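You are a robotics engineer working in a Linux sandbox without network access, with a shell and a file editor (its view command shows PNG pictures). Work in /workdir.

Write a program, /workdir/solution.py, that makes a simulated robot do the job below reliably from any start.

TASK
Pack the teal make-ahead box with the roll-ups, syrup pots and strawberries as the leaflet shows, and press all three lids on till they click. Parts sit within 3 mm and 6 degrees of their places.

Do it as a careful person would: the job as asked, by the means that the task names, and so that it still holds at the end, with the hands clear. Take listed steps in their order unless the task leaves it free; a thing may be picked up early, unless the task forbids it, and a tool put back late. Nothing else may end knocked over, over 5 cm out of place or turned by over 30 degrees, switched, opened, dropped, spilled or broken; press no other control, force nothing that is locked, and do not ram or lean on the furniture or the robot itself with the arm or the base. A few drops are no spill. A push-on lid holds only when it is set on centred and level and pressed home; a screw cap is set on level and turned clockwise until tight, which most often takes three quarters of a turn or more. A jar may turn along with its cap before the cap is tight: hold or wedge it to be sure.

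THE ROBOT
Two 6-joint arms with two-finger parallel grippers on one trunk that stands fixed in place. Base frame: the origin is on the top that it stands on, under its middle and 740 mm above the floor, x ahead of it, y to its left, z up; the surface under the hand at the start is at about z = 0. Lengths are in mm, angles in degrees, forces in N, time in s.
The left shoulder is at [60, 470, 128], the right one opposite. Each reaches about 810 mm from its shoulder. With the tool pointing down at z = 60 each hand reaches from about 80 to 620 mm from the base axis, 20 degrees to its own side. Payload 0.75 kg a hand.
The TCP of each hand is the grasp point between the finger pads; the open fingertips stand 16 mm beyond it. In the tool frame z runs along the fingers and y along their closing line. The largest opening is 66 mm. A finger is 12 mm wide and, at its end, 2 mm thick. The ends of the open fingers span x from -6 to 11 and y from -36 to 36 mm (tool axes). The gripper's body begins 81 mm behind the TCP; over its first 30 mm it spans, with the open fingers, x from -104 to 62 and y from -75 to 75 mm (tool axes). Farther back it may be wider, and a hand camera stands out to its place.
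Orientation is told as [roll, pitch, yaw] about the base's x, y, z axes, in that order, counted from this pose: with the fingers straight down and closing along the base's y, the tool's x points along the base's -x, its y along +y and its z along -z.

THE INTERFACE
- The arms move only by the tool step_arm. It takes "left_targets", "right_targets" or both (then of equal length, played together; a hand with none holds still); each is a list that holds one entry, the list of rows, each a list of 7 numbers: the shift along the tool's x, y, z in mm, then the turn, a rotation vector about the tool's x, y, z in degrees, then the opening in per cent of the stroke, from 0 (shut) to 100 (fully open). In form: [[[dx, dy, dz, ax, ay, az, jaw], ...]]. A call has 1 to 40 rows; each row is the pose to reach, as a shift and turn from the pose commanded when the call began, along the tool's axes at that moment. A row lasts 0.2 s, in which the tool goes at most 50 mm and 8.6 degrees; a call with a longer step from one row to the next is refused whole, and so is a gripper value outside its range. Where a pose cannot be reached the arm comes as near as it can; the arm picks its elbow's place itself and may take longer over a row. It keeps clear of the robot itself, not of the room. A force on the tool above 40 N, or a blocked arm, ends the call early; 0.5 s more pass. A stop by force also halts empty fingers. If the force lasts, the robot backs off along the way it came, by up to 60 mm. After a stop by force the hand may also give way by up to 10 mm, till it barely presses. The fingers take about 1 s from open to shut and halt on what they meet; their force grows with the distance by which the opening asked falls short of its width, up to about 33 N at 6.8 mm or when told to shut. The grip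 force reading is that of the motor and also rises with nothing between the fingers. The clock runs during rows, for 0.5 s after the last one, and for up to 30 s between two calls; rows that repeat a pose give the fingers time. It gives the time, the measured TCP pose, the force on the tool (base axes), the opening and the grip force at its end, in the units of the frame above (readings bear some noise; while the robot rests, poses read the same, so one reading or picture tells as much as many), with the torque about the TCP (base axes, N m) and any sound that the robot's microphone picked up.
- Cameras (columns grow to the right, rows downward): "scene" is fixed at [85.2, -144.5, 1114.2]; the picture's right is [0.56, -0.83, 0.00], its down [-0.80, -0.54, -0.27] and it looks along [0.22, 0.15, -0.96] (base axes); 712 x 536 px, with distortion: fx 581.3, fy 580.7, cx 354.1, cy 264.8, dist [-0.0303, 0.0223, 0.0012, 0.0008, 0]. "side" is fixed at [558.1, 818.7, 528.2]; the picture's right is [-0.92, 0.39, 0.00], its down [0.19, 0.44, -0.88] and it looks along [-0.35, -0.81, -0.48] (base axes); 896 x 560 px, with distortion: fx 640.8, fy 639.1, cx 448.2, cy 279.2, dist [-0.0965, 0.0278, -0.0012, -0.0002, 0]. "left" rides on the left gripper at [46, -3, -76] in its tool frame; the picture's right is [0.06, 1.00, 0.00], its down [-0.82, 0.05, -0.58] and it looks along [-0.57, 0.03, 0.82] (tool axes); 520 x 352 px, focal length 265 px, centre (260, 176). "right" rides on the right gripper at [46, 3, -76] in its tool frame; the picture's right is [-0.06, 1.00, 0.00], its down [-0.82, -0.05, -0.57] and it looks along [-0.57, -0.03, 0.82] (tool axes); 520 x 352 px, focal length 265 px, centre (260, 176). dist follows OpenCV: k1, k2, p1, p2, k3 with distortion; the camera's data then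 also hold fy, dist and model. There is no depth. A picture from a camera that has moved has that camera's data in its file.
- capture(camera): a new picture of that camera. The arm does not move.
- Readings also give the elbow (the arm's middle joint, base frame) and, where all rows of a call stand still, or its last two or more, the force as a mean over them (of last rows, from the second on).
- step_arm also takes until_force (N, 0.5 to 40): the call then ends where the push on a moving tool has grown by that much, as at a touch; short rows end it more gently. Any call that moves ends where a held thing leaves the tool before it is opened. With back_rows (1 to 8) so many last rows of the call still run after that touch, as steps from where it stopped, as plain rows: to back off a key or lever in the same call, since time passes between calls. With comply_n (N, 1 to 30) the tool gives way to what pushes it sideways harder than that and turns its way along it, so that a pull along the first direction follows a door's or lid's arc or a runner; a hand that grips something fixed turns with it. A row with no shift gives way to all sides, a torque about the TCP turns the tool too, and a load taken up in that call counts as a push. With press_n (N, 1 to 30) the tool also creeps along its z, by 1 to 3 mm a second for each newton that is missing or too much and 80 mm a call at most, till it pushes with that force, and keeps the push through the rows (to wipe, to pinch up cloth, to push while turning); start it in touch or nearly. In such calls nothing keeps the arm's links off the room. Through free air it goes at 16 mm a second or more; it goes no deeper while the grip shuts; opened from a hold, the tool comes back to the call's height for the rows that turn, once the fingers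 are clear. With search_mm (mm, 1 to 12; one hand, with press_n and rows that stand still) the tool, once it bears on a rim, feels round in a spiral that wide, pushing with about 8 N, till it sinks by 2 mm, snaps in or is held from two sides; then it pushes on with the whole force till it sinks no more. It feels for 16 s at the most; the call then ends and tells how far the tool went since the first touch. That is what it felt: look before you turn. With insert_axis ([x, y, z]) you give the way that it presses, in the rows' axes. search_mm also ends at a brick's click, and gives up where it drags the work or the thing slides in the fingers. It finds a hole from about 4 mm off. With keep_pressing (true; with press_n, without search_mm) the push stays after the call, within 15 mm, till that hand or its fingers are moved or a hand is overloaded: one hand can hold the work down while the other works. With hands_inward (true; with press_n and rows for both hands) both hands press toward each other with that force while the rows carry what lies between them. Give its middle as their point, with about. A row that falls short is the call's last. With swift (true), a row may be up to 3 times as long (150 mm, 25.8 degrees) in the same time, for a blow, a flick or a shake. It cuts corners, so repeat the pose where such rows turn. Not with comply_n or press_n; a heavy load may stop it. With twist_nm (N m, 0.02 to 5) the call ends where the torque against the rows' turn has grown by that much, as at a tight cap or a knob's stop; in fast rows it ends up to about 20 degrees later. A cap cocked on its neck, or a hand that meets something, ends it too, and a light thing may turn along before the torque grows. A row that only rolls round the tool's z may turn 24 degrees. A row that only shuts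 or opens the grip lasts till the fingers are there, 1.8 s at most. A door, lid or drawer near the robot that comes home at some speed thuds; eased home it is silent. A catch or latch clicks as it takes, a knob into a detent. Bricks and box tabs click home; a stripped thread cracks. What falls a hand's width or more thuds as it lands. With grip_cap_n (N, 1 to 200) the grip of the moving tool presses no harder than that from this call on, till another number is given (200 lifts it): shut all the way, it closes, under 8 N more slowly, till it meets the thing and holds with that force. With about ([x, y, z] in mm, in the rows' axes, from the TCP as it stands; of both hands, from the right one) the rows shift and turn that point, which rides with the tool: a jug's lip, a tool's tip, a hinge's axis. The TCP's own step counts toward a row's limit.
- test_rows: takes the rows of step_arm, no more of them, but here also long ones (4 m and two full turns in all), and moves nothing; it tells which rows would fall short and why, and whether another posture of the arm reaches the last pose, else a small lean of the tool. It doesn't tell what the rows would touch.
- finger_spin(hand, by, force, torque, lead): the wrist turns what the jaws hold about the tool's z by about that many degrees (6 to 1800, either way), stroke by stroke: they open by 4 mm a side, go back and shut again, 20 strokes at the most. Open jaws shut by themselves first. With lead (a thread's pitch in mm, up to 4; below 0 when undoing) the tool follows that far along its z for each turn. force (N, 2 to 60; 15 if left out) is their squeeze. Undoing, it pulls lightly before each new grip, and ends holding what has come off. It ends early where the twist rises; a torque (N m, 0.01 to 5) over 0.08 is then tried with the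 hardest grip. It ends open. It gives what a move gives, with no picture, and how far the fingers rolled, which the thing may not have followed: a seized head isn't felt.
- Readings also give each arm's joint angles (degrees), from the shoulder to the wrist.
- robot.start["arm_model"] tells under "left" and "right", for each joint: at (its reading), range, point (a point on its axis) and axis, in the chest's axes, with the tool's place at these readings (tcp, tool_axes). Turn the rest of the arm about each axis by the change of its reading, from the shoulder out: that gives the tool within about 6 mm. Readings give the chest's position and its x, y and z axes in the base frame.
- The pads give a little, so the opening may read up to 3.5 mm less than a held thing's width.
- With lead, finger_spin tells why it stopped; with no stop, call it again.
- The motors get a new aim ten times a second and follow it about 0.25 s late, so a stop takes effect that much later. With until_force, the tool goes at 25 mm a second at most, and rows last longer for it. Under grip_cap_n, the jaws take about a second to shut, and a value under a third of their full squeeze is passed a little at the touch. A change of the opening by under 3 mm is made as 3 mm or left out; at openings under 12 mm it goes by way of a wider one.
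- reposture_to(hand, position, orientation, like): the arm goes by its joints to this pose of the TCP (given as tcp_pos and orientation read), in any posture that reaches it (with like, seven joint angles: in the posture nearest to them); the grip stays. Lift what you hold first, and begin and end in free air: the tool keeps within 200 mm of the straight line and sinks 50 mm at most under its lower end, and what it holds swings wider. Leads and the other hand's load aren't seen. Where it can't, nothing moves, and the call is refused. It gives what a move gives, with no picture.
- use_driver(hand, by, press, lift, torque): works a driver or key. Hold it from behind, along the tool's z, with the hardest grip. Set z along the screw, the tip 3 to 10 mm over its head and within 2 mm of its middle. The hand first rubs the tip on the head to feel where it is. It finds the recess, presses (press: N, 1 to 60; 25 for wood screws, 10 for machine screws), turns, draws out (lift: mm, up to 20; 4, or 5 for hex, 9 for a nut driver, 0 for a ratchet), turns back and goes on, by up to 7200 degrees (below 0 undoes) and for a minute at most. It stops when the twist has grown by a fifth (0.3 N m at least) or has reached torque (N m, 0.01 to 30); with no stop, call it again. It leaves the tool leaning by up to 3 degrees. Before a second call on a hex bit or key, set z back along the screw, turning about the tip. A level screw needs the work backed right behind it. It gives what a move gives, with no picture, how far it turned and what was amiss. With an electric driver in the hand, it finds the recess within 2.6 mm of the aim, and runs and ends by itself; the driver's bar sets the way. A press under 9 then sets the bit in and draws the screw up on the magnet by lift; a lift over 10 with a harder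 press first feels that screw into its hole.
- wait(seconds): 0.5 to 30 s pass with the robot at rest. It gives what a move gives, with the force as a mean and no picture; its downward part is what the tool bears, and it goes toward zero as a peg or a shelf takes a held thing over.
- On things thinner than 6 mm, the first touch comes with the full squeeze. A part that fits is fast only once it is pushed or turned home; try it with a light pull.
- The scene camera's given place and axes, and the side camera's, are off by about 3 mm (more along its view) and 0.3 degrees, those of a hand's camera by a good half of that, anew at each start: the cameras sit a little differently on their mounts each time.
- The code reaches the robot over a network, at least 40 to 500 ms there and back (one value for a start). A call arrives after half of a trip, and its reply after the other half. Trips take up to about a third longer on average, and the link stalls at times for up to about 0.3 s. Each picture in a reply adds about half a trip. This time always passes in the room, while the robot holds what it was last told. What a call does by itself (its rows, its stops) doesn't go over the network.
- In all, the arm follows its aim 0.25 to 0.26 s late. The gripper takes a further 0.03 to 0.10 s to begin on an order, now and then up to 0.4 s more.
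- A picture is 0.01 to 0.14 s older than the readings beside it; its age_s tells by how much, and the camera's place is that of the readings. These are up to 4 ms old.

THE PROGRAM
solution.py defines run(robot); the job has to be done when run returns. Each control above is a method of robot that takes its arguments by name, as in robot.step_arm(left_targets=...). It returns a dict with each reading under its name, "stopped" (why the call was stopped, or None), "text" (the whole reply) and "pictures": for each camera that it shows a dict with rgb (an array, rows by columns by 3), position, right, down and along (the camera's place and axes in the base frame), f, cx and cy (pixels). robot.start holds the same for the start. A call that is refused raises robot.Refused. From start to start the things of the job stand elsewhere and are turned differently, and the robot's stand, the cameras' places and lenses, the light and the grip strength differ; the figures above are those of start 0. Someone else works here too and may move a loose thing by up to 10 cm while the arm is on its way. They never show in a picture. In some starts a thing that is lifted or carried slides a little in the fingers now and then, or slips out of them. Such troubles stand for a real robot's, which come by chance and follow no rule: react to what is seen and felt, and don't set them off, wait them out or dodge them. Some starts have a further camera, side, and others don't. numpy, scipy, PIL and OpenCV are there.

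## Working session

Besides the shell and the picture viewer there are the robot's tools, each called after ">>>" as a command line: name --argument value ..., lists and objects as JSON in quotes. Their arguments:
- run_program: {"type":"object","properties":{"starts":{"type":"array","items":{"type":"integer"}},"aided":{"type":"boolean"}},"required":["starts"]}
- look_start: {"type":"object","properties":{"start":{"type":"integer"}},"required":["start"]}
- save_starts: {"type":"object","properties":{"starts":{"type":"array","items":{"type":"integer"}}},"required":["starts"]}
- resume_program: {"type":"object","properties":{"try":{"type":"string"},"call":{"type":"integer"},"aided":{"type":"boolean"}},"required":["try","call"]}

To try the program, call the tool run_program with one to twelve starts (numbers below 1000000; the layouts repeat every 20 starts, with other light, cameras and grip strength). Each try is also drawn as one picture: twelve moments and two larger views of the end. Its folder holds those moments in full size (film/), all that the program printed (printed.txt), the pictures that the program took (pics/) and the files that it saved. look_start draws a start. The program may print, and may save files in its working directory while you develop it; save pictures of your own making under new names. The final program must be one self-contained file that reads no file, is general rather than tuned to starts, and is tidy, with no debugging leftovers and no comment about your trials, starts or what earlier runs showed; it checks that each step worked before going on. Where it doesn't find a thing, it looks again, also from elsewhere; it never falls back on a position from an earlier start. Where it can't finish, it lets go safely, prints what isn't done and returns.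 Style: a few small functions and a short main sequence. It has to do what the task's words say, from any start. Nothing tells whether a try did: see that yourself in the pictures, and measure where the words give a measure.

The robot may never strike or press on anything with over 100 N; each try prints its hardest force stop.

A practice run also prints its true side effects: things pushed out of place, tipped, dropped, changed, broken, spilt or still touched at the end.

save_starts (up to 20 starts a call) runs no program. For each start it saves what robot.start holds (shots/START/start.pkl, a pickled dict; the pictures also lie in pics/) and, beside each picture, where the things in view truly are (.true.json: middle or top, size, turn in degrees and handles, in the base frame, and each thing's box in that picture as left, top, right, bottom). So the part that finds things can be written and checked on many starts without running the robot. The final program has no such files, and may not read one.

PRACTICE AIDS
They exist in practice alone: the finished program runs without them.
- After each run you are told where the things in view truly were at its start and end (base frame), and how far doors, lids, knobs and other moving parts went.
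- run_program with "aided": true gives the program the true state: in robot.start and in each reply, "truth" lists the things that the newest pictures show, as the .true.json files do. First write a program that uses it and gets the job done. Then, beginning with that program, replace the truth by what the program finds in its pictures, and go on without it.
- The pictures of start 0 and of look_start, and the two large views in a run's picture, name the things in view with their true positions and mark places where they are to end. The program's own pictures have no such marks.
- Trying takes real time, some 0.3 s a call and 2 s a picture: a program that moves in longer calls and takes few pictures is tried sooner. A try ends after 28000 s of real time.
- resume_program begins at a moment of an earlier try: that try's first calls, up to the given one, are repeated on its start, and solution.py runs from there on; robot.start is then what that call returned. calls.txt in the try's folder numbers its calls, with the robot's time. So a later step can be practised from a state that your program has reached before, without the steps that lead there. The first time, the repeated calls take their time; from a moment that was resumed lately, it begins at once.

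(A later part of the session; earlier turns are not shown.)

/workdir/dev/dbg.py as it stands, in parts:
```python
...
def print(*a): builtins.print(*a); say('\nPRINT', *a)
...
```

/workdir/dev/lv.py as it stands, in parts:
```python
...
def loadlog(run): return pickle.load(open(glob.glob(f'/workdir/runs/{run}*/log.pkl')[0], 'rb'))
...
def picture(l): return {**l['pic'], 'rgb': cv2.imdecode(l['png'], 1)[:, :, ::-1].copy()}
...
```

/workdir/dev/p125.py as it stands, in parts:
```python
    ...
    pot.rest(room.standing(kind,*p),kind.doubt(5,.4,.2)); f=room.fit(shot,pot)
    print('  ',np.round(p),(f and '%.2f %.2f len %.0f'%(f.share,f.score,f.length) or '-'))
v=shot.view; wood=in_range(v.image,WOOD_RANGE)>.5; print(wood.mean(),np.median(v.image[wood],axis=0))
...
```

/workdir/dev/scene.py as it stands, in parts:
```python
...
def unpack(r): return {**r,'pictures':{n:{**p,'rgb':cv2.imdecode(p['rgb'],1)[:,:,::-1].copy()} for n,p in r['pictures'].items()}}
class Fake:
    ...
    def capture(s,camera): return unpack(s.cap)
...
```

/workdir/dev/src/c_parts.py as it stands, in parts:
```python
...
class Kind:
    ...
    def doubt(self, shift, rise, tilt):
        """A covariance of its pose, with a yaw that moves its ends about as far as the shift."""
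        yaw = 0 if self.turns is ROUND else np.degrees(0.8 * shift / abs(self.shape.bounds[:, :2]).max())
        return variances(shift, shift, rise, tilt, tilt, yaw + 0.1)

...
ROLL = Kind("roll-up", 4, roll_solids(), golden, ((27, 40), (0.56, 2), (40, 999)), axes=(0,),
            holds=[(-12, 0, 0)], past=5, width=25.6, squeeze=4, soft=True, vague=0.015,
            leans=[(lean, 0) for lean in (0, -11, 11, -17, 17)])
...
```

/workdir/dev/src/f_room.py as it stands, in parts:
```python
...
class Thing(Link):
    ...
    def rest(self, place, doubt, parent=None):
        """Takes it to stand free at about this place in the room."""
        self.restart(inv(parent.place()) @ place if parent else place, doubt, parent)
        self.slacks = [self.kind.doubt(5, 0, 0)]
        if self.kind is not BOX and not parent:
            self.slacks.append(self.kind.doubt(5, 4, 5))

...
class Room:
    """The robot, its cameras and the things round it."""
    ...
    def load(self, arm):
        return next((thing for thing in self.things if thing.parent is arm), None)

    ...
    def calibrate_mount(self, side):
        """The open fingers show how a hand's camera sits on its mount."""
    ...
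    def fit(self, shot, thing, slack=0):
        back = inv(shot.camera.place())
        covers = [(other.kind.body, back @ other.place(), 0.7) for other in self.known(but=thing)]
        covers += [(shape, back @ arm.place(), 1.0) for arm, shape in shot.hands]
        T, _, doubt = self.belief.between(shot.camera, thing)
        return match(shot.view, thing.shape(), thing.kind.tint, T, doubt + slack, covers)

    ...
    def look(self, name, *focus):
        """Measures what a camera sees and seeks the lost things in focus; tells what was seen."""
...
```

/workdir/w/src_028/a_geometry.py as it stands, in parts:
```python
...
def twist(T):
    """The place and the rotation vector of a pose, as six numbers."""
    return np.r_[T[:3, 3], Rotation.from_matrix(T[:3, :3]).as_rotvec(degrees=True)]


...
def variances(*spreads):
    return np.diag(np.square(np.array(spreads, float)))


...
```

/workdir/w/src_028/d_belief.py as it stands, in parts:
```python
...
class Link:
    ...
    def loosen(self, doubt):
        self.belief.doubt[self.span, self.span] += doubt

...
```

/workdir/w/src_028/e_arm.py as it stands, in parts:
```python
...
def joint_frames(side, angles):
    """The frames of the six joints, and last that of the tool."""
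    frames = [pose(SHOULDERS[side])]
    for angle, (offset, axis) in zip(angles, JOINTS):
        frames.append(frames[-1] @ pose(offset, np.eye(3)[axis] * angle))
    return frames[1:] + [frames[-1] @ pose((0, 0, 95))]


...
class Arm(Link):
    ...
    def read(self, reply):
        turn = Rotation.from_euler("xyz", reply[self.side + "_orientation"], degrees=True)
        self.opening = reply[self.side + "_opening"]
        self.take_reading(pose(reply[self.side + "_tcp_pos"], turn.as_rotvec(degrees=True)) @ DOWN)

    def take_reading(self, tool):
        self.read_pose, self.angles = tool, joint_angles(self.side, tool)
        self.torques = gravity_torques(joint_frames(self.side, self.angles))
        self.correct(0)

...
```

```bash
cd /workdir && cat dev/dbg.py && cat dev/seg.sh dev/tr.sh && ls runs 2>/dev/null | tail -5; ls -d */ ; cat dev/sum.py dev/score.py
```

```text
# ================================================================ development only
import os, pickle, time, builtins, traceback
np.set_printoptions(precision=2, suppress=True, linewidth=200)
NAMES = {'make-ahead box': BOX, 'long divider': LONG, 'short divider': SHORT, 'roll-up rack': RACK, 'french toast roll-up': ROLL,
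         'syrup pot': POT, 'syrup pot lid': CAP, 'garnish strawberry': BERRY, 'make-ahead box lid': LID}
DBG = dict(n=0, log=[], fits=[], truth=None, room=None, calls=0, reply=None)
LOGF = open(os.environ.get('TRACE', 'trace.txt'), 'w')
def say(*a, **k): builtins.print(*a, file=LOGF, **k); LOGF.flush()
def print(*a): builtins.print(*a); say('\nPRINT', *a)
def truth_of(r):
    t = r.get('truth')
    return None if t is None else (t['things'] if isinstance(t, dict) else t)
def true_pose(t):
    k = NAMES[t['name']]
    return level(t['centre'][0], t['centre'][1], t['centre'][2] - (k.top + k.bottom) / 2, t['yaw'])
def show(T): return '(%.1f %.1f %.1f | %.1f tilt %.1f)' % (*T[:3, 3], heading(T), np.degrees(np.arccos(min(1, abs(T[2, 2])))))
def packed(r):
    r = dict(r); r['pictures'] = {n: {**p, 'rgb': cv2.imencode('.png', p['rgb'][:, :, ::-1])[1]} for n, p in r.get('pictures', {}).items()}
    return r
class Spy:
    def __init__(s, r): s.r = r; s.Refused = r.Refused; s.start = r.start; DBG['log'].append(dict(kind='start', r=packed(r.start)))
    def step_arm(s, **k):
        DBG['calls'] += 1; DBG['reply'] = r = s.r.step_arm(**k); DBG['log'].append(dict(kind='step', k=k, r=packed(r))); return r
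    def capture(s, camera):
        DBG['calls'] += 1; r = s.r.capture(camera=camera); DBG['truth'] = truth_of(r); q = packed(r); DBG['pic'] = q['pictures'][camera]
        DBG['log'].append(dict(kind='capture', camera=camera, r=q)); return r
_send = Arm.send
def send(self, aims, **o):
    try: _send(self, aims, **o)
    finally:
        r = DBG['reply']; s = self.side
        extra = [l for l in r['text'].split('\n') if l and not l.startswith(('left_', 'right_', 'chest', 'clock', 'stops so far', 'left joints', 'right joints'))]
        say(f"\n  #{DBG['calls']} t={r['clock']:.0f} {s[0]} {show(self.pose)} o{self.opening} F{r[s + '_contact_force']} g{r[s + '_grasp_force']}", o or '', r['stopped'] or '', extra or '', end='')
        DBG['log'].append(dict(kind='move', side=s, r={k: v for k, v in r.items() if k not in ('pictures', 'truth')}, aim=self.aim, way=self.way.copy(), pose=self.pose))
Arm.send = send
_move = Arm.move
def move(self, *goals, **o):
    _move(self, *goals, **o); say(' miss', self.miss(goals[-1]).round(1), end=''); DBG['log'][-1]['goal'] = goals[-1]; DBG['log'][-1]['opt'] = o
Arm.move = move
_measure = Room.measure
_fit = Room.fit
def fit(self, *a):
    f = _fit(self, *a); DBG.setdefault('each', []).append(f); return f
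Room.fit = fit
def measure(self, shot, thing, slacks=()):
    DBG['each'] = []; before = thing.place(); ok = _measure(self, shot, thing, slacks)
    each = ' '.join('-' if f is None else '%.2f/%.2f/%.0f' % (f.share, f.score, f.surprise) for f in DBG['each'])
    if ok is not None or slacks or DBG['each'][0]: DBG['fits'].append((thing, ok, twist(inv(before) @ thing.place()), each if slacks or not ok else ''))
    return ok
Room.measure = measure
_look = Room.look
def look(self, name, *a, **k):
    DBG['fits'] = []; t0 = time.process_time(); lost = [t for t in a if not t.known]; out = _look(self, name, *a, **k); DBG['n'] += 1
    cam = self.cameras[name]; txt = []
    for thing, ok, d, focus in DBG['fits']:
        s = f"{thing.kind.name}{'' if ok else ' NO' if ok is not None else ' ??'}" + (f' <{focus}>' if focus else '')
        if abs(d).max() > 1.2: s += ' d' + str(d.round(1))
        c = [true_pose(t) for t in DBG['truth'] or [] if NAMES.get(t['name']) is thing.kind]
        if c and ok:
            P = thing.place(); T = min(c, key=lambda T: norm(T[:3, 3] - P[:3, 3])); e = P[:3, 3] - T[:3, 3]
            y = 0 if thing.kind.turns is ROUND else wrap(heading(P) - heading(T), 360 / len(thing.kind.turns))
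            if abs(e).max() > 3 or abs(y) > 2.5: s += ' ERR(%.1f %.1f %.1f|%.1f)' % (*e, y)
        if s != thing.kind.name: txt.append(s)
    txt += [f"SOUGHT {t.kind.name} {show(t.place()) if t.known else 'MISSING'}" for t in lost]
    say(f"\nLOOK {DBG['n']} #{DBG['calls']} {name} {time.process_time() - t0:.1f}s:", '; '.join(txt), end='')
    jpg = DBG['pic']['rgb']
    DBG['log'].append(dict(kind='look', n=DBG['n'], name=name, png=jpg, pic={k: v for k, v in DBG['pic'].items() if k != 'rgb'}, cam=cam.place(), truth=DBG['truth'],
                           things=[(t.kind.name, t.place(), t.parent.side if isinstance(t.parent, Arm) else None, {f[0]: f[1] for f in DBG['fits']}.get(t)) for t in self.known()],
                           arms={s: (a.place(), a.opening, a.angles, a.errors, self.cameras[s].pose) for s, a in self.arms.items()}))
    return out
Room.look = look
def _wrap(name):
    f = globals()[name]
    def g(*a, **k):
        say(f"\n-- {name}", *[x.kind.name for x in a if isinstance(x, (Seat, Thing))], *[x.side for x in a if isinstance(x, Arm)], end='')
        return f(*a, **k)
    globals()[name] = g
for _n in ('fill', 'approach', 'grasp', 'shift', 'carry', 'insert', 'let_go', 'press', 'recover'): _wrap(_n)
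_lower = lower
def lower(room, arm, seat, turn, height):
    _lower(room, arm, seat, turn, height); say(' OFF', seat.offset().round(1), end='')
_filled = Seat.filled
def filled(self, margin=0):
    ok = _filled(self, margin)
    if margin and ok: return ok
    say(f"\nCHECK {self.kind.name} {ok} offset {self.offset()} tries {self.tries} rel {twist(inv(self.place()) @ self.thing.place()).round(1)}", end='')
    B = [true_pose(t) for t in DBG['truth'] or [] if t['name'] == 'make-ahead box']
    c = [t for t in DBG['truth'] or [] if NAMES.get(t['name']) is self.kind]
    if B and c and self.base and self.tries:
        t = min(c, key=lambda t: norm(t['centre'] - self.thing.place()[:3, 3])); say(' TRUE in box', show(inv(B[0]) @ true_pose(t)), t['tilt'], end='')
    return ok
Seat.filled = filled
_run = run
def run(robot):
    try: _run(Spy(robot))
    except Exception: print(traceback.format_exc())
    finally: pickle.dump(DBG['log'], open(os.environ.get('LOG', 'log.pkl'), 'wb'))
#!/bin/bash
# seg.sh RUN from to : trace lines between two calls, without the things out of focus
W=2000 /workdir/dev/tr.sh $1 | awk -v a=$2 -v b=$3 '{if(match($0,/#[0-9]+/)) n=substr($0,RSTART+1,RLENGTH-1)+0} n>=a&&n<=b' | python3 -c "
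import sys,re
for l in sys.stdin:
    l=l.rstrip()
    if l.startswith('LOOK'):
        h,t=l.split('s:',1); l=h.rsplit(' ',1)[0]+':'+';'.join(p for p in t.split(';') if ('<' in p and ((' NO ' not in p and ' ?? ' not in p) or p.count('/')>2 or p is t.split(';')[-1])) or 'SOUGHT' in p or ' d[' in p)
    l=re.sub(r\"\{'until_force': 15\}|; the commanded.*|\s+$\",'',l); print(re.sub(r' +',' ',l)[:${W:-220}])"
#!/bin/bash
# tr.sh RUN [pattern] : filtered trace
f=$(ls -d /workdir/runs/$1* | head -1)/trace.txt
sed -E 's/ ERR\([^)]*\)//g' $f | grep -E "${2:-.}" | cut -c1-${W:-240}
028_start46
028_start48
028_start50
028_start51
028_start53
dev/
pics/
runs/
shots/
start0/
w/
"""sum.py RUNPREFIX: short account of each try"""
import sys, glob, re
for d in sorted(glob.glob(f'/workdir/runs/{sys.argv[1]}*')):
    try: L=open(d+'/trace.txt').read().split('\n')
    except Exception: continue
    print('==',d.split('/')[-1], [l for l in L if l.startswith('  #')][-1].split()[:2]); seat=''; call=''; step=''
    for l in L:
        if l.startswith('-- fill'): seat=l[8:]
        elif l.startswith('-- '): step=l[3:].split()[0]
        if l.startswith('  #'): call=l.split()[0]
        if l.startswith('PRINT') and 'is packed' not in l: print('  ',call,seat,'/',step,':',l[6:130])
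        if l.startswith('CHECK') and 'False' in l and 'tries 0' not in l: print('  ',call,l[6:170])
        if 'heard' in l and 'snap' not in l: print('  ',call,seat,l[l.index('heard'):][:60])
        m=re.search(r'F\[([^]]*)\]',l)
        if m and 'press_n' not in l and step!='press':
            F=[float(x) for x in m.group(1).split(',')]
            if sum(f*f for f in F)**.5>14: print('  ',call,seat,'/',step,'F',F)
"""score.py RUNPREFIX: end errors of the parts in the box's frame, from the last truth of an aided run"""
import sys; a=sys.argv[1:]; sys.argv=['x']; exec(open('/workdir/dev/lv.py').read().split("if __name__")[0])
G={'long divider':[(9,0,90)],'short divider':[(61.5,0,0)],'roll-up rack':[(-54,0,0)],'french toast roll-up':[(-54,y,0) for y in (64.15,-64.15,26.1,-26.1)],'syrup pot':[(83.5,47,None),(83.5,-47,None)],
   'syrup pot lid':[(83.5,47,None),(83.5,-47,None)],'garnish strawberry':[(36.8,47,90),(36.8,-47,90)],'make-ahead box lid':[(0,0,0)]}
for pat in a:
  for f in sorted(glob.glob(f'/workdir/runs/{pat}*/log.pkl')):
    run=f.split('/')[-2]; L=[l for l in looks(run).values() if l['truth'] and any(t['name']=='make-ahead box' for t in l['truth'])]
    if not L: continue
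    l=max(L[-6:],key=lambda l:len(l['truth'])); b=[t for t in l['truth'] if t['name']=='make-ahead box'][0]; B=inv(level(*b['centre'],b['yaw'])); s=''
    for n,gs in G.items():
        s+=' '+n.split()[-1][:5]+':'
        for t in l['truth']:
            if t['name']==n:
                p=carried(B,t['centre']); g=min(gs,key=lambda g:norm(p[:2]-g[:2])); e=norm(p[:2]-g[:2]); y=0 if g[2] is None else wrap(t['yaw']-b['yaw']-g[2],180)
                s+=' %.1f'%e+('/%.0f°'%y if abs(y)>3.5 else '')+('!' if e>2.7 or abs(y)>5.5 else '')
    print(run,s)
```

```bash
cd /workdir && W=330 dev/tr.sh 028_start41 | head -60; cat dev/lv.py; cat dev/rebuild.py
```

```text
  #1 t=3 l (250.3 490.2 251.1 | 130.0 tilt 0.7) o66.0 F[2.0, -0.7, 1.5] g0.0    miss [0.3 0.2 1.1]
  #3 t=8 r (249.4 -491.3 249.6 | -130.2 tilt 1.4) o66.0 F[2.3, 0.6, 0.9] g0.0    miss [-0.6 -1.3 -0.4]
LOOK 1 #5 scene 15.4s: SOUGHT tray (364.2 288.4 0.0 | 89.9 tilt 0.0); SOUGHT tray (363.2 -326.2 0.0 | 89.9 tilt 0.0); SOUGHT box (366.6 -23.4 0.0 | -93.1 tilt 0.0); SOUGHT box lid (412.6 -147.4 0.0 | -1.1 tilt 0.0); SOUGHT rack (413.3 373.9 4.3 | 90.0 tilt 0.0); SOUGHT roll-up (485.3 219.1 20.1 | 90.2 tilt 0.0); SOUGHT roll-up (
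  #6 t=28 l (303.4 81.4 229.1 | 121.6 tilt 12.1) o66.0 F[-1.6, 2.5, -1.7] g0.0    miss [-1.6 -1.4  1.5]
LOOK 2 #7 left 0.3s: box <0.87/0.63/4 0.87/0.62/4> d[-2.2  0.9  0.  -0.  -0.  -1.1]; roll-up d[  3.7 -16.1   1.4   0.    0.   -0.9]
  #8 t=31 l (390.6 101.1 190.5 | 82.0 tilt 19.2) o66.0 F[-2.5, 1.0, -0.7] g0.0    miss [2.5 0.6 1.6]
LOOK 3 #9 left 0.3s: box ?? <0.40/0.33/4 0.39/0.33/2>; pot lid NO <0.02/0.04/0>; pot lid NO <0.02/0.02/0>; short divider NO <0.25/0.23/1>
  #10 t=36 l (247.3 20.3 189.3 | 161.5 tilt 19.1) o66.0 F[0.6, -2.2, -0.6] g0.1    miss [-0.9  1.   0.4]
LOOK 4 #11 left 0.4s: box <0.54/0.50/4 0.67/0.58/3> d[ 0.8 -0.8  0.  -0.  -0.1  1.4]; roll-up d[ 2.2 -5.9  0.8  0.  -0.   0.5]; roll-up d[ 0.7 -3.4  0.5 -0.  -0.   0.3]; roll-up d[-1.5 -1.3  0.2  0.  -0.   0.3]; short divider d[ 2.7 -0.5 -0.  -0.  -0.   0.3]
  #12 t=40 l (277.7 338.6 207.6 | 148.9 tilt 7.0) o66.0 F[2.4, -0.5, 0.9] g0.0    miss [-1.3 -1.6  0. ]
LOOK 5 #13 left 0.3s: box ?? <0.43/0.40/1>; rack d[15.7 -5.8 -0.  -0.1 -0.   0.9]; roll-up d[ 0.  -1.9 -0.7  0.  -0.  -1.4]; roll-up d[-0.2 -2.  -0.3 -0.   0.  -1. ]; roll-up d[ 0.3 -3.6 -1.3 -0.   0.  -0.7]; roll-up d[ 0.8 -4.1 -1.9  0.  -0.  -1.1]; strawberry NO <0.12/0.12/2>; strawberry NO <0.12/0.12/0>; syrup pot d[ 5.8 11.8
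  #14 t=42 l (249.6 491.0 248.7 | 130.0 tilt 0.2) o66.0 F[0.0, 0.0, -2.1] g0.0    miss [-0.4  1.  -1.3]
  #15 t=46 r (299.5 -125.4 227.1 | -124.4 tilt 12.0) o66.0 F[-1.7, -2.2, -1.3] g0.1    miss [-0.5  0.8 -1. ]
LOOK 6 #16 right 0.4s: box <0.81/0.74/5 0.74/0.71/5> d[-0.6  1.4 -0.  -0.   0.   0.2]; box lid ?? <0.45/0.45/4>; rack; roll-up d[ 0.1  2.1  2.  -0.  -0.   0.1]; roll-up d[ 1.4  2.2  2.1 -0.  -0.   0.2]; roll-up
  #17 t=50 r (246.3 -61.6 189.3 | -164.1 tilt 19.1) o66.0 F[-0.5, -2.5, 1.5] g0.0    miss [-0.2 -1.3 -0.1]
LOOK 7 #18 right 0.3s: box <0.69/0.62/5 0.69/0.62/2> d[-3.1  3.8 -0.  -0.   0.   0.5]; roll-up ?? <0.48/0.46/0>; strawberry d[-5.9  4.1  0.  -0.   0.   7.6]
  #19 t=54 r (382.3 -147.9 188.9 | -84.6 tilt 19.2) o66.0 F[-0.8, -1.5, -1.3] g0.0    miss [ 0.3  0.3 -0.4]
LOOK 8 #20 right 0.5s: box <0.82/0.76/8 0.82/0.77/6> d[ 1.7 -3.6  0.   0.1  0.1 -0.4]; rack; roll-up; roll-up; roll-up d[-0.1  1.2  1.5  0.  -0.   0.1]; roll-up d[-1.   0.9  1.6 -0.  -0.  -0.3]; strawberry d[-1.1  4.5 -0.  -0.  -0.   3.8]; strawberry; syrup pot NO <0.29/0.34/1>; syrup pot NO <0.09/0.15/0>
  #21 t=59 r (271.2 -375.4 209.3 | -155.0 tilt 6.8) o66.0 F[0.8, 1.3, 0.9] g0.0    miss [-1.7  0.3  1.3]
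LOOK 9 #22 right 0.1s: pot lid d[ 1.7 -5.3  0.  -0.  -0.  -0. ]; pot lid d[ 1.2 -3.9  0.1  0.   0.  -0. ]; long divider NO <0.20/0.26/0>; short divider d[-1.7 -0.1 -0.1 -0.   0.   0.3]
  #23 t=62 r (249.7 -490.1 251.2 | -130.4 tilt 0.2) o66.0 F[0.8, -0.1, -0.9] g0.0    miss [-0.3 -0.1  1.2]
-- fill box
-- approach box left
  #24 t=66 r (258.9 -199.5 212.2 | -69.9 tilt 32.0) o66.0 F[-2.1, -1.4, -1.2] g0.0    miss [-0.1 -0.9  0.7]
  #25 t=70 l (339.7 93.5 158.7 | 176.6 tilt 0.2) o66.0 F[-1.9, 2.9, -0.9] g0.1    miss [-2.2 -0.2  1.1]
LOOK 10 #26 left 0.2s: box <0.87/0.85/12 0.98/0.83/2>; roll-up; roll-up; roll-up d[ 1.5 -0.3 -0.4 -0.  -0.1  1.4]
  #27 t=72 l (377.6 91.9 95.6 | 176.9 tilt 0.2) o66.0 F[-1.8, 2.5, -0.1] g0.1    miss [ 1.1  0.4 -0.4]
LOOK 11 #28 left 0.1s: box <0.65/0.63/1 0.98/0.95/2> d[ 0.6 -6.1 -0.  -0.  -0.   0.1]; roll-up
CHECK box False offset [177.93   1.04   3.29] tries 0 rel [ 17.  177.1   0.   -0.5  -0.1  -3.3]
-- grasp box left
  #29 t=74 l (380.5 90.2 95.6 | 176.8 tilt 0.5) o18.6 F[0.7, -1.3, 1.0] g0.1   
  #30 t=76 l (373.0 90.8 79.5 | 176.6 tilt 0.3) o18.6 F[1.6, -2.0, 0.0] g0.0 {'until_force': 15}   miss [ 1.4 -0.2  1.5]
LOOK 12 #31 left 0.1s: box <1.00/0.93/2 0.99/0.95/0>; roll-up; roll-up
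  #32 t=79 l (373.3 91.0 46.7 | 176.9 tilt 0.1) o18.6 F[-0.4, -0.2, 0.5] g0.1 {'until_force': 15}   miss [0.9 0.4 0.6]
  #33 t=80 l (373.1 90.4 45.2 | 176.7 tilt 0.2) o3.6 F[0.4, -0.2, 5.4] g32.2 {'grip_cap_n': 200}  
  #34 t=82 l (372.1 92.6 64.3 | 176.7 tilt 0.6) o3.6 F[1.0, -0.7, -3.9] g31.7    miss [-0.9  2.2 -5.9]
LOOK 13 #35 left 0.2s: box <0.92/0.92/2 0.90/0.87/0>; roll-up; roll-up
-- insert box left
-- carry box left
  #36 t=85 l (372.1 94.2 124.7 | 177.1 tilt 1.5) o3.6 F[0.6, 0.0, -5.1] g32.3    miss [-0.2  1.4 -5.8]
  #37 t=89 l (188.4 108.9 121.3 | -179.9 tilt 1.2) o3.6 F[1.6, -3.5, -2.7] g32.5    miss [ 0.   0.5 -4.3]
LOOK 14 #38 left 0.2s: box <0.89/0.89/1 0.89/0.89/0>
LOOK 15 #39 right 0.4s: box <0.81/0.72/13 0.80/0.73/7> d[-2.8  1.3 -2.1  0.9  0.3  0.3]; roll-up; syrup pot NO <0.14/0.13/0>; syrup pot NO <0.00/0.03/0>
  #40 t=93 l (186.9 109.1 69.6 | -179.9 tilt 0.6) o3.8 F[0.1, 0.2, -1.4] g32.2    miss [-1.   0.7 -0.9]
  #41 t=94 l (187.3 108.3 60.5 | -180.0 tilt 0.6) o3.8 F[0.0, -0.4, -0.2] g32.0    miss [-0.6 -0.1 -0.1]
LOOK 16 #42 left 0.2s: box <0.90/0.90/0 0.91/0.91/0>
LOOK 17 #43 right 0.4s: box <0.74/0.68/21 0.87/0.76/1> d[-0.8  3.4 -1.3  1.1  0.5 -0. ]; roll-up; strawberry d[-0.3 -0.4 -0.  -0.  -0.   1.3]; syrup pot NO <0.24/0.32/1>; syrup pot NO <0.05/0.11/0>
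  #44 t=97 l (185.4 108.7 58.5 | -179.9 tilt 1.2) o3.8 F[-0.5, -1.4, -1.6] g32.3    miss [ 0.5  0.2 -0.2] OFF [ 0.7 12.   0.1]
  #45 t=98 l (185.3 108.4 51.0 | -179.9 tilt 1.3) o3.8 F[-0.7, -0.1, -0.8] g31.7    miss [ 0.4  0.  -0.2]
LOOK 18 #46 left 0.1s: box <0.85/0.85/0 0.94/0.94/0>
LOOK 19 #47 right 0.5s: box <0.85/0.76/1 0.84/0.75/1>; roll-up; strawberry ?? <0.48/0.48/0>; syrup pot NO <0.24/0.31/1>; syrup pot NO <0.04/0.11/0> OFF [1.  4.8 0.2]
  #48 t=101 l (185.4 108.6 47.0 | 179.9 tilt 1.4) o3.6 F[-1.3, 1.2, 0.0] g32.3    miss [0.4 0.2 1.1] OFF [0.3 1.3 0.3]
-- let_go box left
  #49 t=103 l (185.3 108.7 46.9 | 179.9 tilt 1.4) o18.6 F[0.1, 0.0, 0.2] g0.0   
  #50 t=105 l (185.4 107.9 98.7 | 179.4 tilt 1.7) o18.6 F[-0.5, -0.1, -1.7] g0.0    miss [-0.7 -1.7  2.7]
-- approach box left
  #51 t=107 l (153.4 107.8 159.8 | -180.0 tilt 0.8) o66.0 F[1.1, -0.1, -2.0] g0.0    miss [ 0.2 -0.5  2.8]
LOOK 20 #52 left 0.3s: box <0.97/0.81/1 0.97/0.81/1>; roll-up ?? <0.47/0.46/9>; roll-up; roll-up; roll-up; strawberry ?? <0.42/0.42/0>
  #53 t=109 l (187.0 107.6 97.3 | -179.8 tilt 0.2) o66.0 F[-0.3, -0.8, 0.6] g0.0    miss [ 0.3 -0.3  1.3]
LOOK 21 #54 left 0.2s: box <0.98/0.90/10 0.98/0.93/0> d[-1.  -2.2 -0.  -0.  -0.  -0.1]; roll-up NO <0.34/0.31/0>; roll-up; roll-up; roll-up; strawberry NO <0.24/0.24/0>
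"""lv.py RUN n,n,n cols scale [raw] [crop=x,y,w,h]  : overlays of logged looks (turned upright)"""
import sys, pickle, glob
import numpy as np, cv2
np.set_printoptions(precision=2, suppress=True, linewidth=220)
for f in sorted(glob.glob('/workdir/dev/src/*.py')): exec(compile(open(f).read(), f, 'exec'))
KIND = {k.name: k for k in list(globals().values()) if isinstance(k, Kind)}
def loadlog(run): return pickle.load(open(glob.glob(f'/workdir/runs/{run}*/log.pkl')[0], 'rb'))
def looks(run): return {l['n']: l for l in loadlog(run) if l['kind'] == 'look'}
def picture(l): return {**l['pic'], 'rgb': cv2.imdecode(l['png'], 1)[:, :, ::-1].copy()}
def tile(ims, cols, out='/workdir/w/s.png'):
    ims = list(ims); h = max(i.shape[0] for i in ims); w = max(i.shape[1] for i in ims)
    ims = [np.pad(i, ((0, h - i.shape[0]), (0, w - i.shape[1]), (0, 0))) for i in ims]
    while len(ims) % cols: ims.append(np.zeros_like(ims[0]))
    cv2.imwrite(out, np.vstack([np.hstack(ims[i:i + cols]) for i in range(0, len(ims), cols)]))
def coversof(l):
    back = inv(l['cam']); c = [(KIND[n].shape, back @ T, .7) for n, T, *_ in l['things']]
    return c + [(Shape(both_fingers(FINGER, a[1]) + HAND, 3), back @ a[0], 1.) for a in l['arms'].values()]
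def overlay(l, scale=1.5, raw=False, gamma=.8, crop=None):
    v = View(picture(l)); src = picture(l)['rgb'] if l['name'] != 'scene' else v.image
    im = cv2.resize((255 * np.clip(src / 255, 0, 1) ** gamma).astype(np.uint8)[:, :, ::-1], None, fx=scale, fy=scale, interpolation=cv2.INTER_CUBIC)
    if not raw:
        cov = coversof(l); oks = [t[3] for t in l['things']] + ['f', 'f']
        for k, (sh, T, _) in enumerate(cov):
            o = Outline(v, sh, T, cov[:k] + cov[k + 1:]); col = {True: (0, 255, 0), False: (0, 0, 255), None: (255, 128, 0), 'f': (255, 0, 255)}[oks[k] if oks[k] in (None, 'f') else bool(oks[k])]
            for p in o.pixels: cv2.circle(im, tuple(np.round(((p + .5) * scale - .5) * 4).astype(int)), 3, col, -1, shift=2)
    if l['name'] != 'scene': im = im[::-1, ::-1].copy()
    if crop: x, y, w, h = (int(c * scale) for c in crop); im = im[y:y + h, x:x + w].copy()
    cv2.putText(im, f"{l['n']} {l['name']}", (5, 20), 0, .7, (0, 255, 255), 2)
    return im
if __name__ == '__main__':
    L = looks(sys.argv[1]); ns = [n for part in sys.argv[2].split(',') for n in range(int(part.split('-')[0]), int(part.split('-')[-1]) + 1)]
    crop = [list(map(int, a[5:].split(','))) for a in sys.argv if a.startswith('crop=')]; g = [float(a[2:]) for a in sys.argv if a.startswith('g=')]
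    tile([overlay(L[n], float(sys.argv[4]), 'raw' in sys.argv, g[0] if g else .8, crop[0] if crop else None) for n in ns if n in L], int(sys.argv[3]))
import sys; _b=sys.argv[1:]; sys.argv=['x']; exec(open('/workdir/dev/scene.py').read().split("if __name__=='__main__'")[0]); args=_b
def rebuild(log,l):
    fake=Fake(log); room=Room(fake); room.belief.doubt*=0.002
    for s,arm in room.arms.items():
        P,o,ang,err,mount=l['arms'][s]; arm.errors=err; arm.opening=o; arm.take_reading(joint_frames(s,ang)[-1]); room.cameras[s].pose=mount
    if l['name']=='scene': room.cameras['scene'].pose=l['cam']
    for n,T,side,ok in l['things']:
        t=next(t for t in room.things if t.kind.name==n and not t.known)
        t.rest(T,t.kind.doubt(1,.5,.3),room.arms[side] if side else None); t.known=True; t.ok=ok
    fake.capture=lambda camera: {'pictures':{camera:picture(l)}}
    return room
def runs(pats):
    seen=set()
    for pat in pats:
        for f in sorted(glob.glob(f'/workdir/runs/{pat}*/log.pkl')):
            run=f.split('/')[-2]; st=run.split('start')[1]
            if st not in seen: seen.add(st); yield run
def truths(l,kind): return [u for u in l['truth'] or [] if NAMES.get(u['name']) is kind]
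```

```bash
cd /workdir && python3 dev/lv.py 028_start41 2-5,6-7 2 1.5
```

```text
(no output)
```

View /workdir/w/s.png

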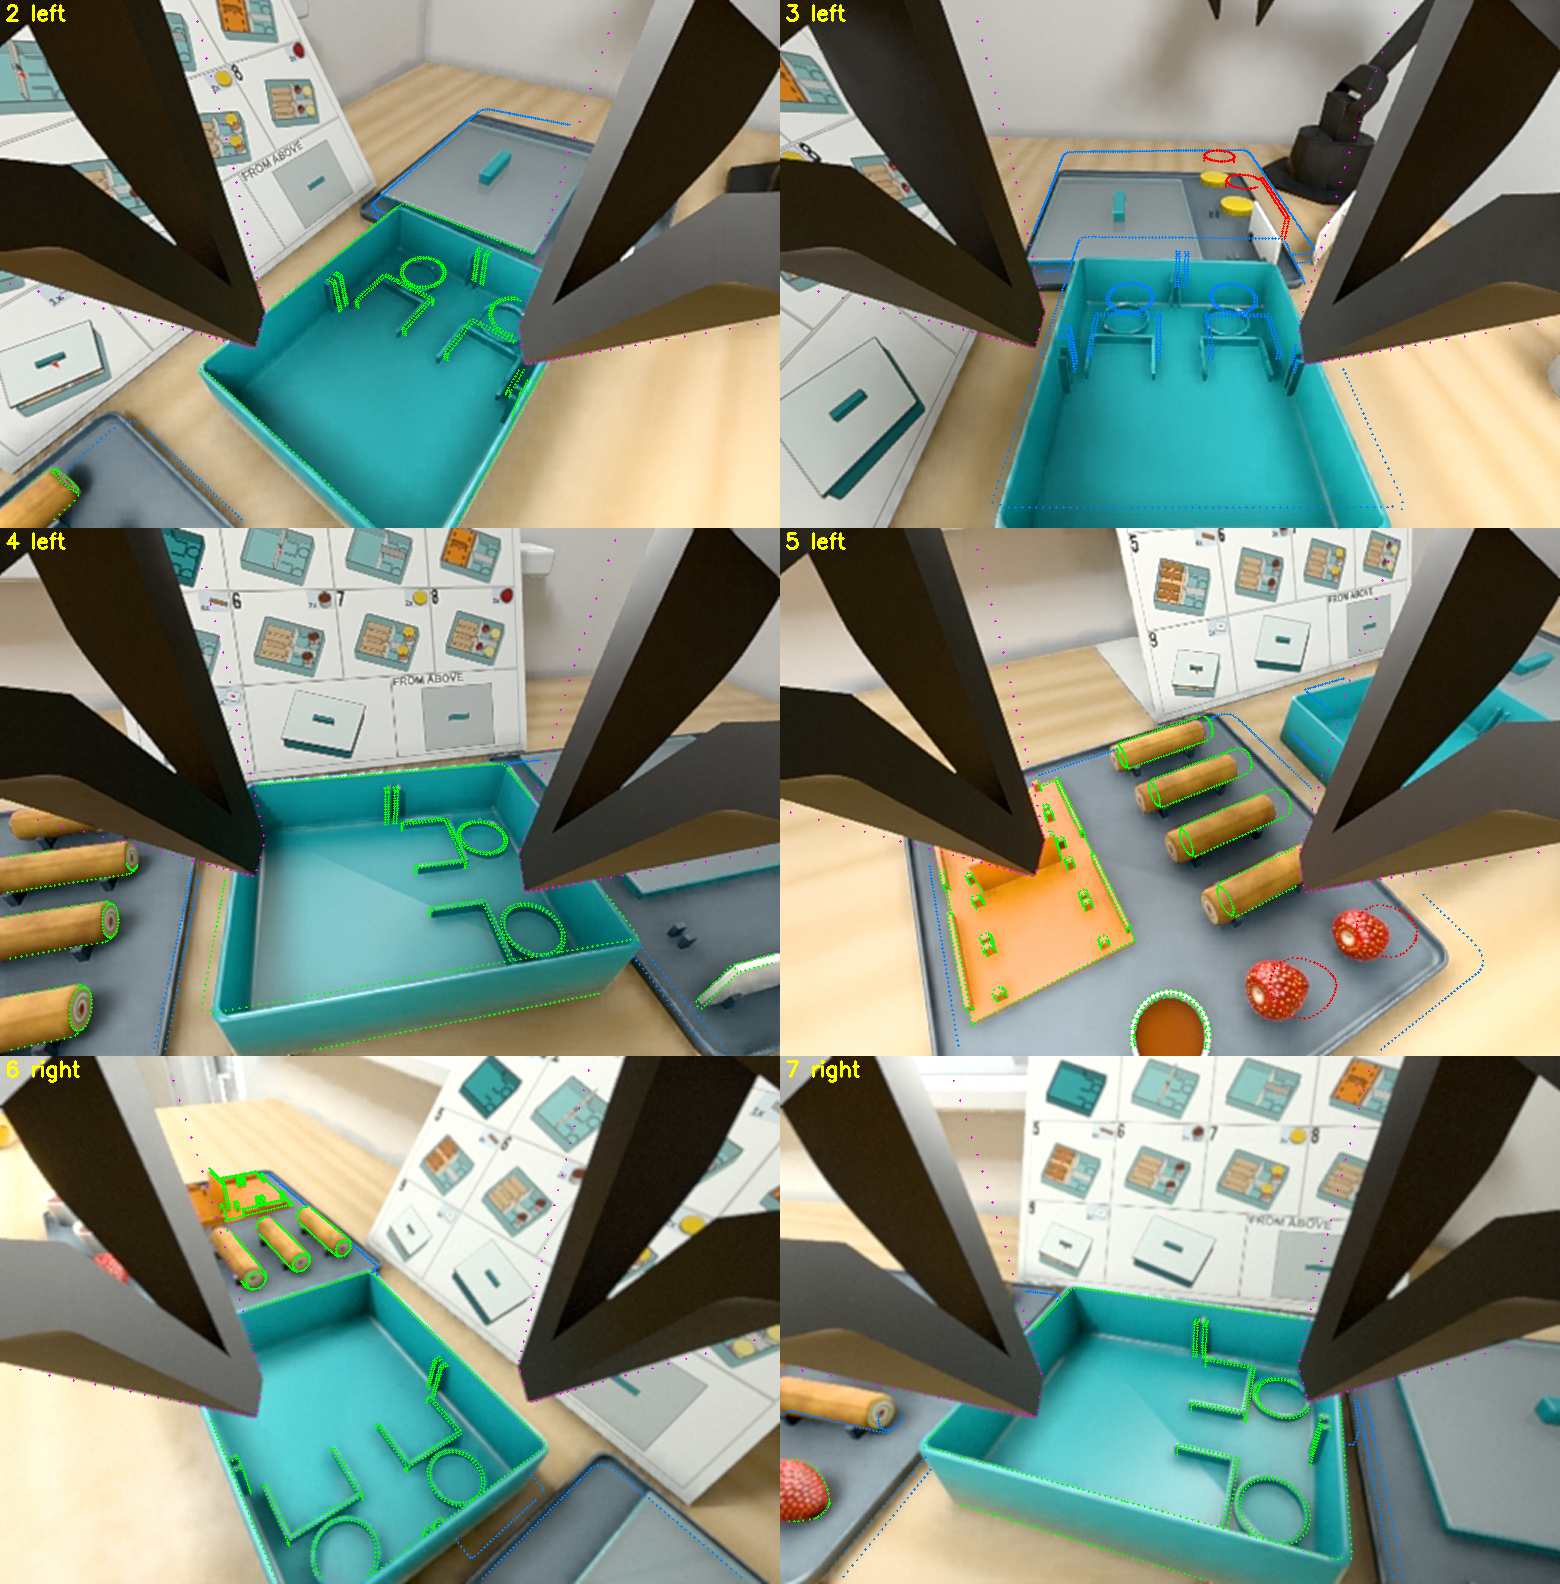

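```bash
cd /workdir && cat dev/scene.py | head -40; ls runs | sed 's/_start.*//' | uniq -c | tail -12
```

```text
"""scene.py RUNPREFIX... : offline search in the first scene picture"""
import sys; a=sys.argv[1:]; sys.argv=['x']; exec(open('/workdir/dev/lv.py').read().split("if __name__")[0])
NAMES = {'make-ahead box': BOX, 'long divider': LONG, 'short divider': SHORT, 'roll-up rack': RACK, 'french toast roll-up': ROLL,
         'syrup pot': POT, 'syrup pot lid': CAP, 'garnish strawberry': BERRY, 'make-ahead box lid': LID}
def unpack(r): return {**r,'pictures':{n:{**p,'rgb':cv2.imdecode(p['rgb'],1)[:,:,::-1].copy()} for n,p in r['pictures'].items()}}
class Fake:
    def __init__(s,log): s.start=unpack(log[0]['r']); s.cap=next(l['r'] for l in log if l['kind']=='capture' and l['camera']=='scene')
    def capture(s,camera): return unpack(s.cap)
def scene_room(run):
    log=loadlog(run); fake=Fake(log); room=Room(fake)
    l=next(l for l in log if l['kind']=='look')
    for s,arm in room.arms.items(): arm.take_reading(l['arms'][s][0])
    return room,fake
def report(room,truth):
    out=[]
    for t in room.things:
        if t.kind is TRAY:
            if not t.known: out.append('tray MISSING')
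            continue
        if not t.known: out.append(t.kind.name+' MISSING'); continue
        c=[u for u in truth if NAMES.get(u['name']) is t.kind]
        if not c: out.append(t.kind.name+' notruth'); continue
        u=min(c,key=lambda u:norm(u['centre'][:2]-t.place()[:2,3])); e=norm(u['centre'][:2]-t.place()[:2,3])
        y=0 if t.kind.turns is ROUND else wrap(heading(t.place())-u['yaw'],360/len(t.kind.turns))
        if e>13 or abs(y)>15: out.append('%s off %.0f %.0f'%(t.kind.name,e,y))
    return out
if __name__=='__main__':
    seen=set()
    for pat in a:
        for f in sorted(glob.glob(f'/workdir/runs/{pat}*/log.pkl')):
            run=f.split('/')[-2]; st=run.split('start')[1]
            if st in seen: continue
            seen.add(st); room,fake=scene_room(run); room.look('scene',*room.things)
            tr=fake.cap.get('truth'); tr=tr['things'] if isinstance(tr,dict) else tr
            print(run,report(room,tr or []),flush=True)
      1 017
      1 018
      4 019
      4 020
      4 021
      2 022
      4 023
      4 024
      8 025
      8 026
      8 027
     10 028
```

```bash
cd /workdir && cat > dev/surv.py <<'EOF'
"""surv.py RUNPREFIX...: replays the survey's hand pictures through the current source"""
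import sys, os, time; _a=sys.argv[1:]; sys.argv=['x']; exec(open('/workdir/dev/scene.py').read().split("if __name__=='__main__'")[0]); args=_a
def digest(run):
    f=f'/workdir/w/surv/{run}.pkl'; os.makedirs('/workdir/w/surv',exist_ok=True)
    if not os.path.exists(f):
        log=loadlog(run); caps=[l for l in log if l['kind']=='capture'][:2]
        L=[l for l in log if l['kind']=='look'][:45]
        pickle.dump(dict(start=log[0]['r'],caps=caps,looks=L),open(f,'wb'))
    return pickle.load(open(f,'rb'))
class Rob: pass
def prepared(D):
    rob=Rob(); rob.start=unpack(D['start']); room=Room(rob)
    for c in D['caps']:
        rob.capture=lambda camera,c=c: unpack(c['r']); room.calibrate_mount(c['camera'])
    l=D['looks'][0]
    for n,T,side,ok in l['things']:
        t=next(t for t in room.things if t.kind.name==n and not t.known)
        t.rest(T,t.kind.doubt(5,2.5 if t.kind is ROLL else .4,.2)); t.known=True; t.rough=t is not room.box
    return room,rob
def goto(room,rob,l):
    for s,arm in room.arms.items():
        arm.opening=l['arms'][s][1]; arm.take_reading(joint_frames(s,l['arms'][s][2])[-1])
    room.arms[l['name']].loosen(variances(*[0.02]*6,0,0,0,.1,.1,.1)*2.5)
    rob.capture=lambda camera: {'pictures':{camera:picture(l)}}
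def allruns(pats):
    for pat in pats:
        for f in sorted(glob.glob(f'/workdir/runs/{pat}*/log.pkl')): yield f.split('/')[-2]
def fs(f): return '-' if f is None else '%.2f/%.2f'%(f.share,f.score)
if __name__=='__main__':
    for run in allruns(args):
        D=digest(run); room,rob=prepared(D); out=[]
        if not room.box.known: continue
        for l in D['looks'][1:9]:
            if l['name']=='scene': break
            goto(room,rob,l); focus=[room.box]*(l['n'] not in (5,9)); room.look(l['name'],*focus)
            if focus: out.append(fs(room.fit(room.shots[l['name']],room.box)))
        again=[]
        for l in D['looks'][1:9]:
            if l['name']!='scene' and l['n'] not in (5,9):
                goto(room,rob,l); again.append(fs(room.fit(room.capture(l['name']),room.box)))
        print(run,' '.join(out),' | ',' '.join(again),flush=True)
EOF
time python3 dev/surv.py 025 026 027 028
```

```text
025_start10 0.88/0.80 0.79/0.77 0.70/0.72 0.51/0.61 0.75/0.70 0.92/0.86  |  0.84/0.74 0.77/0.77 0.71/0.72 0.59/0.66 0.75/0.70 0.93/0.86
025_start14 0.91/0.58 0.21/0.28 0.43/0.49 0.83/0.71 0.82/0.71 0.81/0.76  |  0.87/0.56 0.05/0.20 0.43/0.49 0.79/0.70 0.79/0.71 0.82/0.77
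025_start15 0.95/0.86 0.85/0.81 0.73/0.75 0.91/0.79 0.70/0.75 0.95/0.91  |  0.94/0.85 0.85/0.81 0.73/0.75 0.89/0.75 0.70/0.75 0.97/0.92
025_start4 0.64/0.66 0.77/0.66 0.67/0.65 0.83/0.81 0.72/0.72 0.86/0.85  |  0.65/0.66 0.75/0.66 0.66/0.65 0.80/0.80 0.74/0.73 0.85/0.84
025_start5 0.95/0.87 0.68/0.70 0.97/0.89 0.82/0.71 0.95/0.70 0.57/0.61  |  0.95/0.87 0.68/0.70 0.96/0.87 0.77/0.71 0.89/0.73 0.63/0.63
025_start6 0.60/0.72 0.96/0.88 0.69/0.74 0.88/0.72 0.61/0.59 0.92/0.84  |  0.58/0.70 0.97/0.89 0.69/0.74 0.87/0.71 0.59/0.59 0.92/0.83
025_start8 0.83/0.81 0.63/0.68 0.61/0.69 0.89/0.79 0.95/0.80 0.86/0.76  |  0.82/0.78 0.64/0.68 0.65/0.70 0.86/0.78 0.94/0.80 0.87/0.77
025_start9 0.76/0.70 0.71/0.72 0.79/0.79 0.83/0.83 0.77/0.83 0.98/0.93  |  0.68/0.65 0.69/0.71 0.78/0.79 0.82/0.83 0.75/0.82 0.99/0.93
026_start14 0.87/0.57 0.85/0.77 0.35/0.32 0.85/0.71 0.69/0.53 0.83/0.75  |  0.40/0.41 0.85/0.77 0.38/0.34 0.79/0.69 0.68/0.53 0.85/0.76
026_start16 0.73/0.67 0.73/0.70 0.69/0.68 0.89/0.79 0.89/0.78 0.88/0.84  |  0.66/0.64 0.74/0.67 0.69/0.68 0.86/0.78 0.87/0.78 0.88/0.85
026_start18 0.83/0.82 0.61/0.70 0.95/0.88 0.86/0.72 0.91/0.72 0.65/0.60  |  0.82/0.82 0.62/0.71 0.95/0.88 0.88/0.72 0.91/0.72 0.66/0.60
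026_start19 0.63/0.72 0.69/0.70 0.79/0.79 0.97/0.77 0.88/0.80 0.58/0.63  |  0.63/0.70 0.71/0.70 0.68/0.75 0.96/0.81 0.89/0.81 0.58/0.63
026_start21 0.65/0.68 0.85/0.78 0.62/0.64 0.74/0.72 0.62/0.63 0.86/0.83  |  0.63/0.67 0.85/0.78 0.59/0.64 0.72/0.76 0.62/0.64 0.86/0.83
026_start27 0.69/0.70 0.65/0.67 0.75/0.73 0.88/0.83 0.93/0.85 0.80/0.77  |  0.70/0.70 0.65/0.67 0.75/0.72 0.87/0.83 0.91/0.85 0.82/0.78
026_start32 0.85/0.83 0.78/0.77 0.95/0.89 0.98/0.81 0.94/0.77 0.69/0.61  |  0.86/0.84 0.78/0.77 0.95/0.89 0.98/0.81 0.96/0.77 0.77/0.64
026_start5 0.97/0.85 0.71/0.73 0.97/0.89 0.91/0.71 0.93/0.76 0.68/0.62  |  0.97/0.86 0.72/0.73 0.98/0.89 0.82/0.69 0.89/0.75 0.62/0.59
027_start16 0.72/0.66 0.75/0.68 0.43/0.51 0.89/0.79 0.85/0.76 0.89/0.84  |  0.64/0.64 0.69/0.65 0.54/0.59 0.88/0.78 0.84/0.76 0.90/0.85
027_start18 0.81/0.81 0.59/0.69 0.94/0.88 0.86/0.72 0.75/0.67 0.67/0.62  |  0.82/0.82 0.60/0.70 0.94/0.89 0.87/0.72 0.76/0.67 0.68/0.62
027_start27 0.72/0.71 0.65/0.67 0.75/0.74 0.88/0.83 0.94/0.86 0.79/0.77  |  0.72/0.70 0.67/0.68 0.77/0.74 0.88/0.83 0.93/0.86 0.81/0.77
027_start29 0.97/0.74 0.66/0.64 0.65/0.63 0.83/0.77 0.77/0.75 0.89/0.83  |  0.98/0.71 0.63/0.63 0.65/0.63 0.74/0.75 0.77/0.76 0.91/0.84
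027_start32 0.85/0.84 0.78/0.77 0.96/0.89 0.98/0.81 0.95/0.76 0.68/0.62  |  0.86/0.84 0.79/0.77 0.96/0.89 0.97/0.81 0.97/0.76 0.72/0.63
027_start34 0.70/0.72 0.90/0.83 0.72/0.76 0.78/0.72 0.91/0.83 0.91/0.81  |  0.61/0.69 0.91/0.84 0.72/0.75 0.82/0.73 0.92/0.85 0.92/0.81
027_start42 0.85/0.71 0.87/0.80 0.75/0.74 0.91/0.75 0.98/0.77 0.81/0.77  |  0.84/0.68 0.87/0.80 0.75/0.74 0.75/0.70 0.98/0.77 0.82/0.77
027_start47 0.92/0.81 0.65/0.71 0.91/0.86 0.81/0.81 0.99/0.89 0.95/0.86  |  0.93/0.84 0.66/0.71 0.90/0.85 0.79/0.80 0.99/0.89 0.96/0.86
028_start38 0.97/0.86 0.74/0.77 0.97/0.86 0.94/0.83 0.91/0.84 0.73/0.73  |  0.95/0.85 0.75/0.77 0.97/0.86 0.96/0.83 0.92/0.84 0.73/0.73
028_start41 0.87/0.68 0.40/0.34 0.55/0.52 0.79/0.73 0.66/0.64 0.81/0.77  |  0.81/0.65 0.39/0.32 0.55/0.51 0.77/0.71 0.65/0.65 0.83/0.78
028_start43 0.86/0.70 0.74/0.70 0.77/0.66 0.81/0.81 0.75/0.76 0.90/0.88  |  0.85/0.68 0.73/0.69 0.76/0.65 0.74/0.79 0.75/0.76 0.90/0.88
028_start44 0.69/0.62 0.76/0.67 0.53/0.59 0.95/0.85 0.70/0.74 0.94/0.90  |  0.68/0.60 0.76/0.67 0.54/0.59 0.95/0.86 0.71/0.75 0.93/0.90
028_start45 0.89/0.82 0.66/0.69 0.95/0.84 0.88/0.68 0.83/0.67 0.50/0.55  |  0.88/0.82 0.66/0.69 0.94/0.83 0.88/0.63 0.78/0.66 0.69/0.55
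028_start46 0.57/0.66 0.81/0.72 0.71/0.69 0.96/0.82 0.74/0.77 0.91/0.90  |  0.58/0.67 0.81/0.73 0.71/0.68 0.95/0.78 0.74/0.77 0.91/0.89
028_start48 0.79/0.79 0.72/0.73 0.66/0.72 0.78/0.70 0.88/0.72 0.74/0.67  |  0.78/0.77 0.71/0.72 0.68/0.72 0.72/0.67 0.87/0.72 0.77/0.68
028_start50 0.72/0.61 0.76/0.67 0.81/0.74 0.78/0.73 0.79/0.75 0.88/0.85  |  0.54/0.51 0.66/0.62 0.79/0.72 0.66/0.72 0.80/0.75 0.88/0.85
028_start51 0.79/0.63 0.66/0.63 0.71/0.62 0.94/0.81 0.82/0.75 0.92/0.87  |  0.57/0.50 0.65/0.62 0.71/0.63 0.94/0.80 0.82/0.75 0.92/0.86
028_start53 0.93/0.77 0.56/0.61 0.94/0.81 0.70/0.63 0.91/0.67 0.66/0.62  |  0.92/0.75 0.56/0.61 0.95/0.82 0.69/0.62 0.94/0.67 0.81/0.65
real	3m27.633s
user	6m16.880s
sys	0m2.280s
```

```bash
cd /workdir && cat > dev/multi.py <<'EOF'
import sys; exec(open('/workdir/dev/surv.py').read().split("if __name__=='__main__'")[0].replace("_a=sys.argv[1:]","_a=sys.argv[1:]"))
rng0=np.random.default_rng
for run in allruns(args):
    D=digest(run)
    for n in (2,3,4):
        room,rob=prepared(D); l=D['looks'][n-1]; goto(room,rob,l); shot=room.capture(l['name']); res=[]
        for seed in range(8):
            np.random.default_rng=lambda s,seed=seed: rng0(seed)
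            res.append(room.fit(shot,room.box))
        b=max(res,key=lambda f:f.score)
        print(run,n,' '.join('%.2f/%.2f(%.0f,%.1f)'%(f.share,f.score,f.surprise,norm(twist(inv(b.pose)@f.pose)[3:])) for f in res), 'len %.0f'%b.length)
EOF
OMP_NUM_THREADS=1 python3 dev/multi.py 025_start14 026_start14 027_start16 028_start41 028_start50 028_start51 028_start44
```

```text
Traceback (most recent call last):
  File "/workdir/dev/multi.py", line 1, in <module>
    import sys; exec(open('/workdir/dev/surv.py').read().split("if __name__=='__main__'")[0].replace("_a=sys.argv[1:]","_a=sys.argv[1:]"))
                ~~~~^^^^^^^^^^^^^^^^^^^^^^^^^^^^^^^^^^^^^^^^^^^^^^^^^^^^^^^^^^^^^^^^^^^^^^^^^^^^^^^^^^^^^^^^^^^^^^^^^^^^^^^^^^^^^^^^^^^^^^
  File "<string>", line 2
    import sys, os, time; _a=sys.argv[1:]; sys.argv=['x']; exec(open('/workdir/dev/scene.py').read().split("
                                                                                                           ^
SyntaxError: unterminated string literal (detected at line 2)
```

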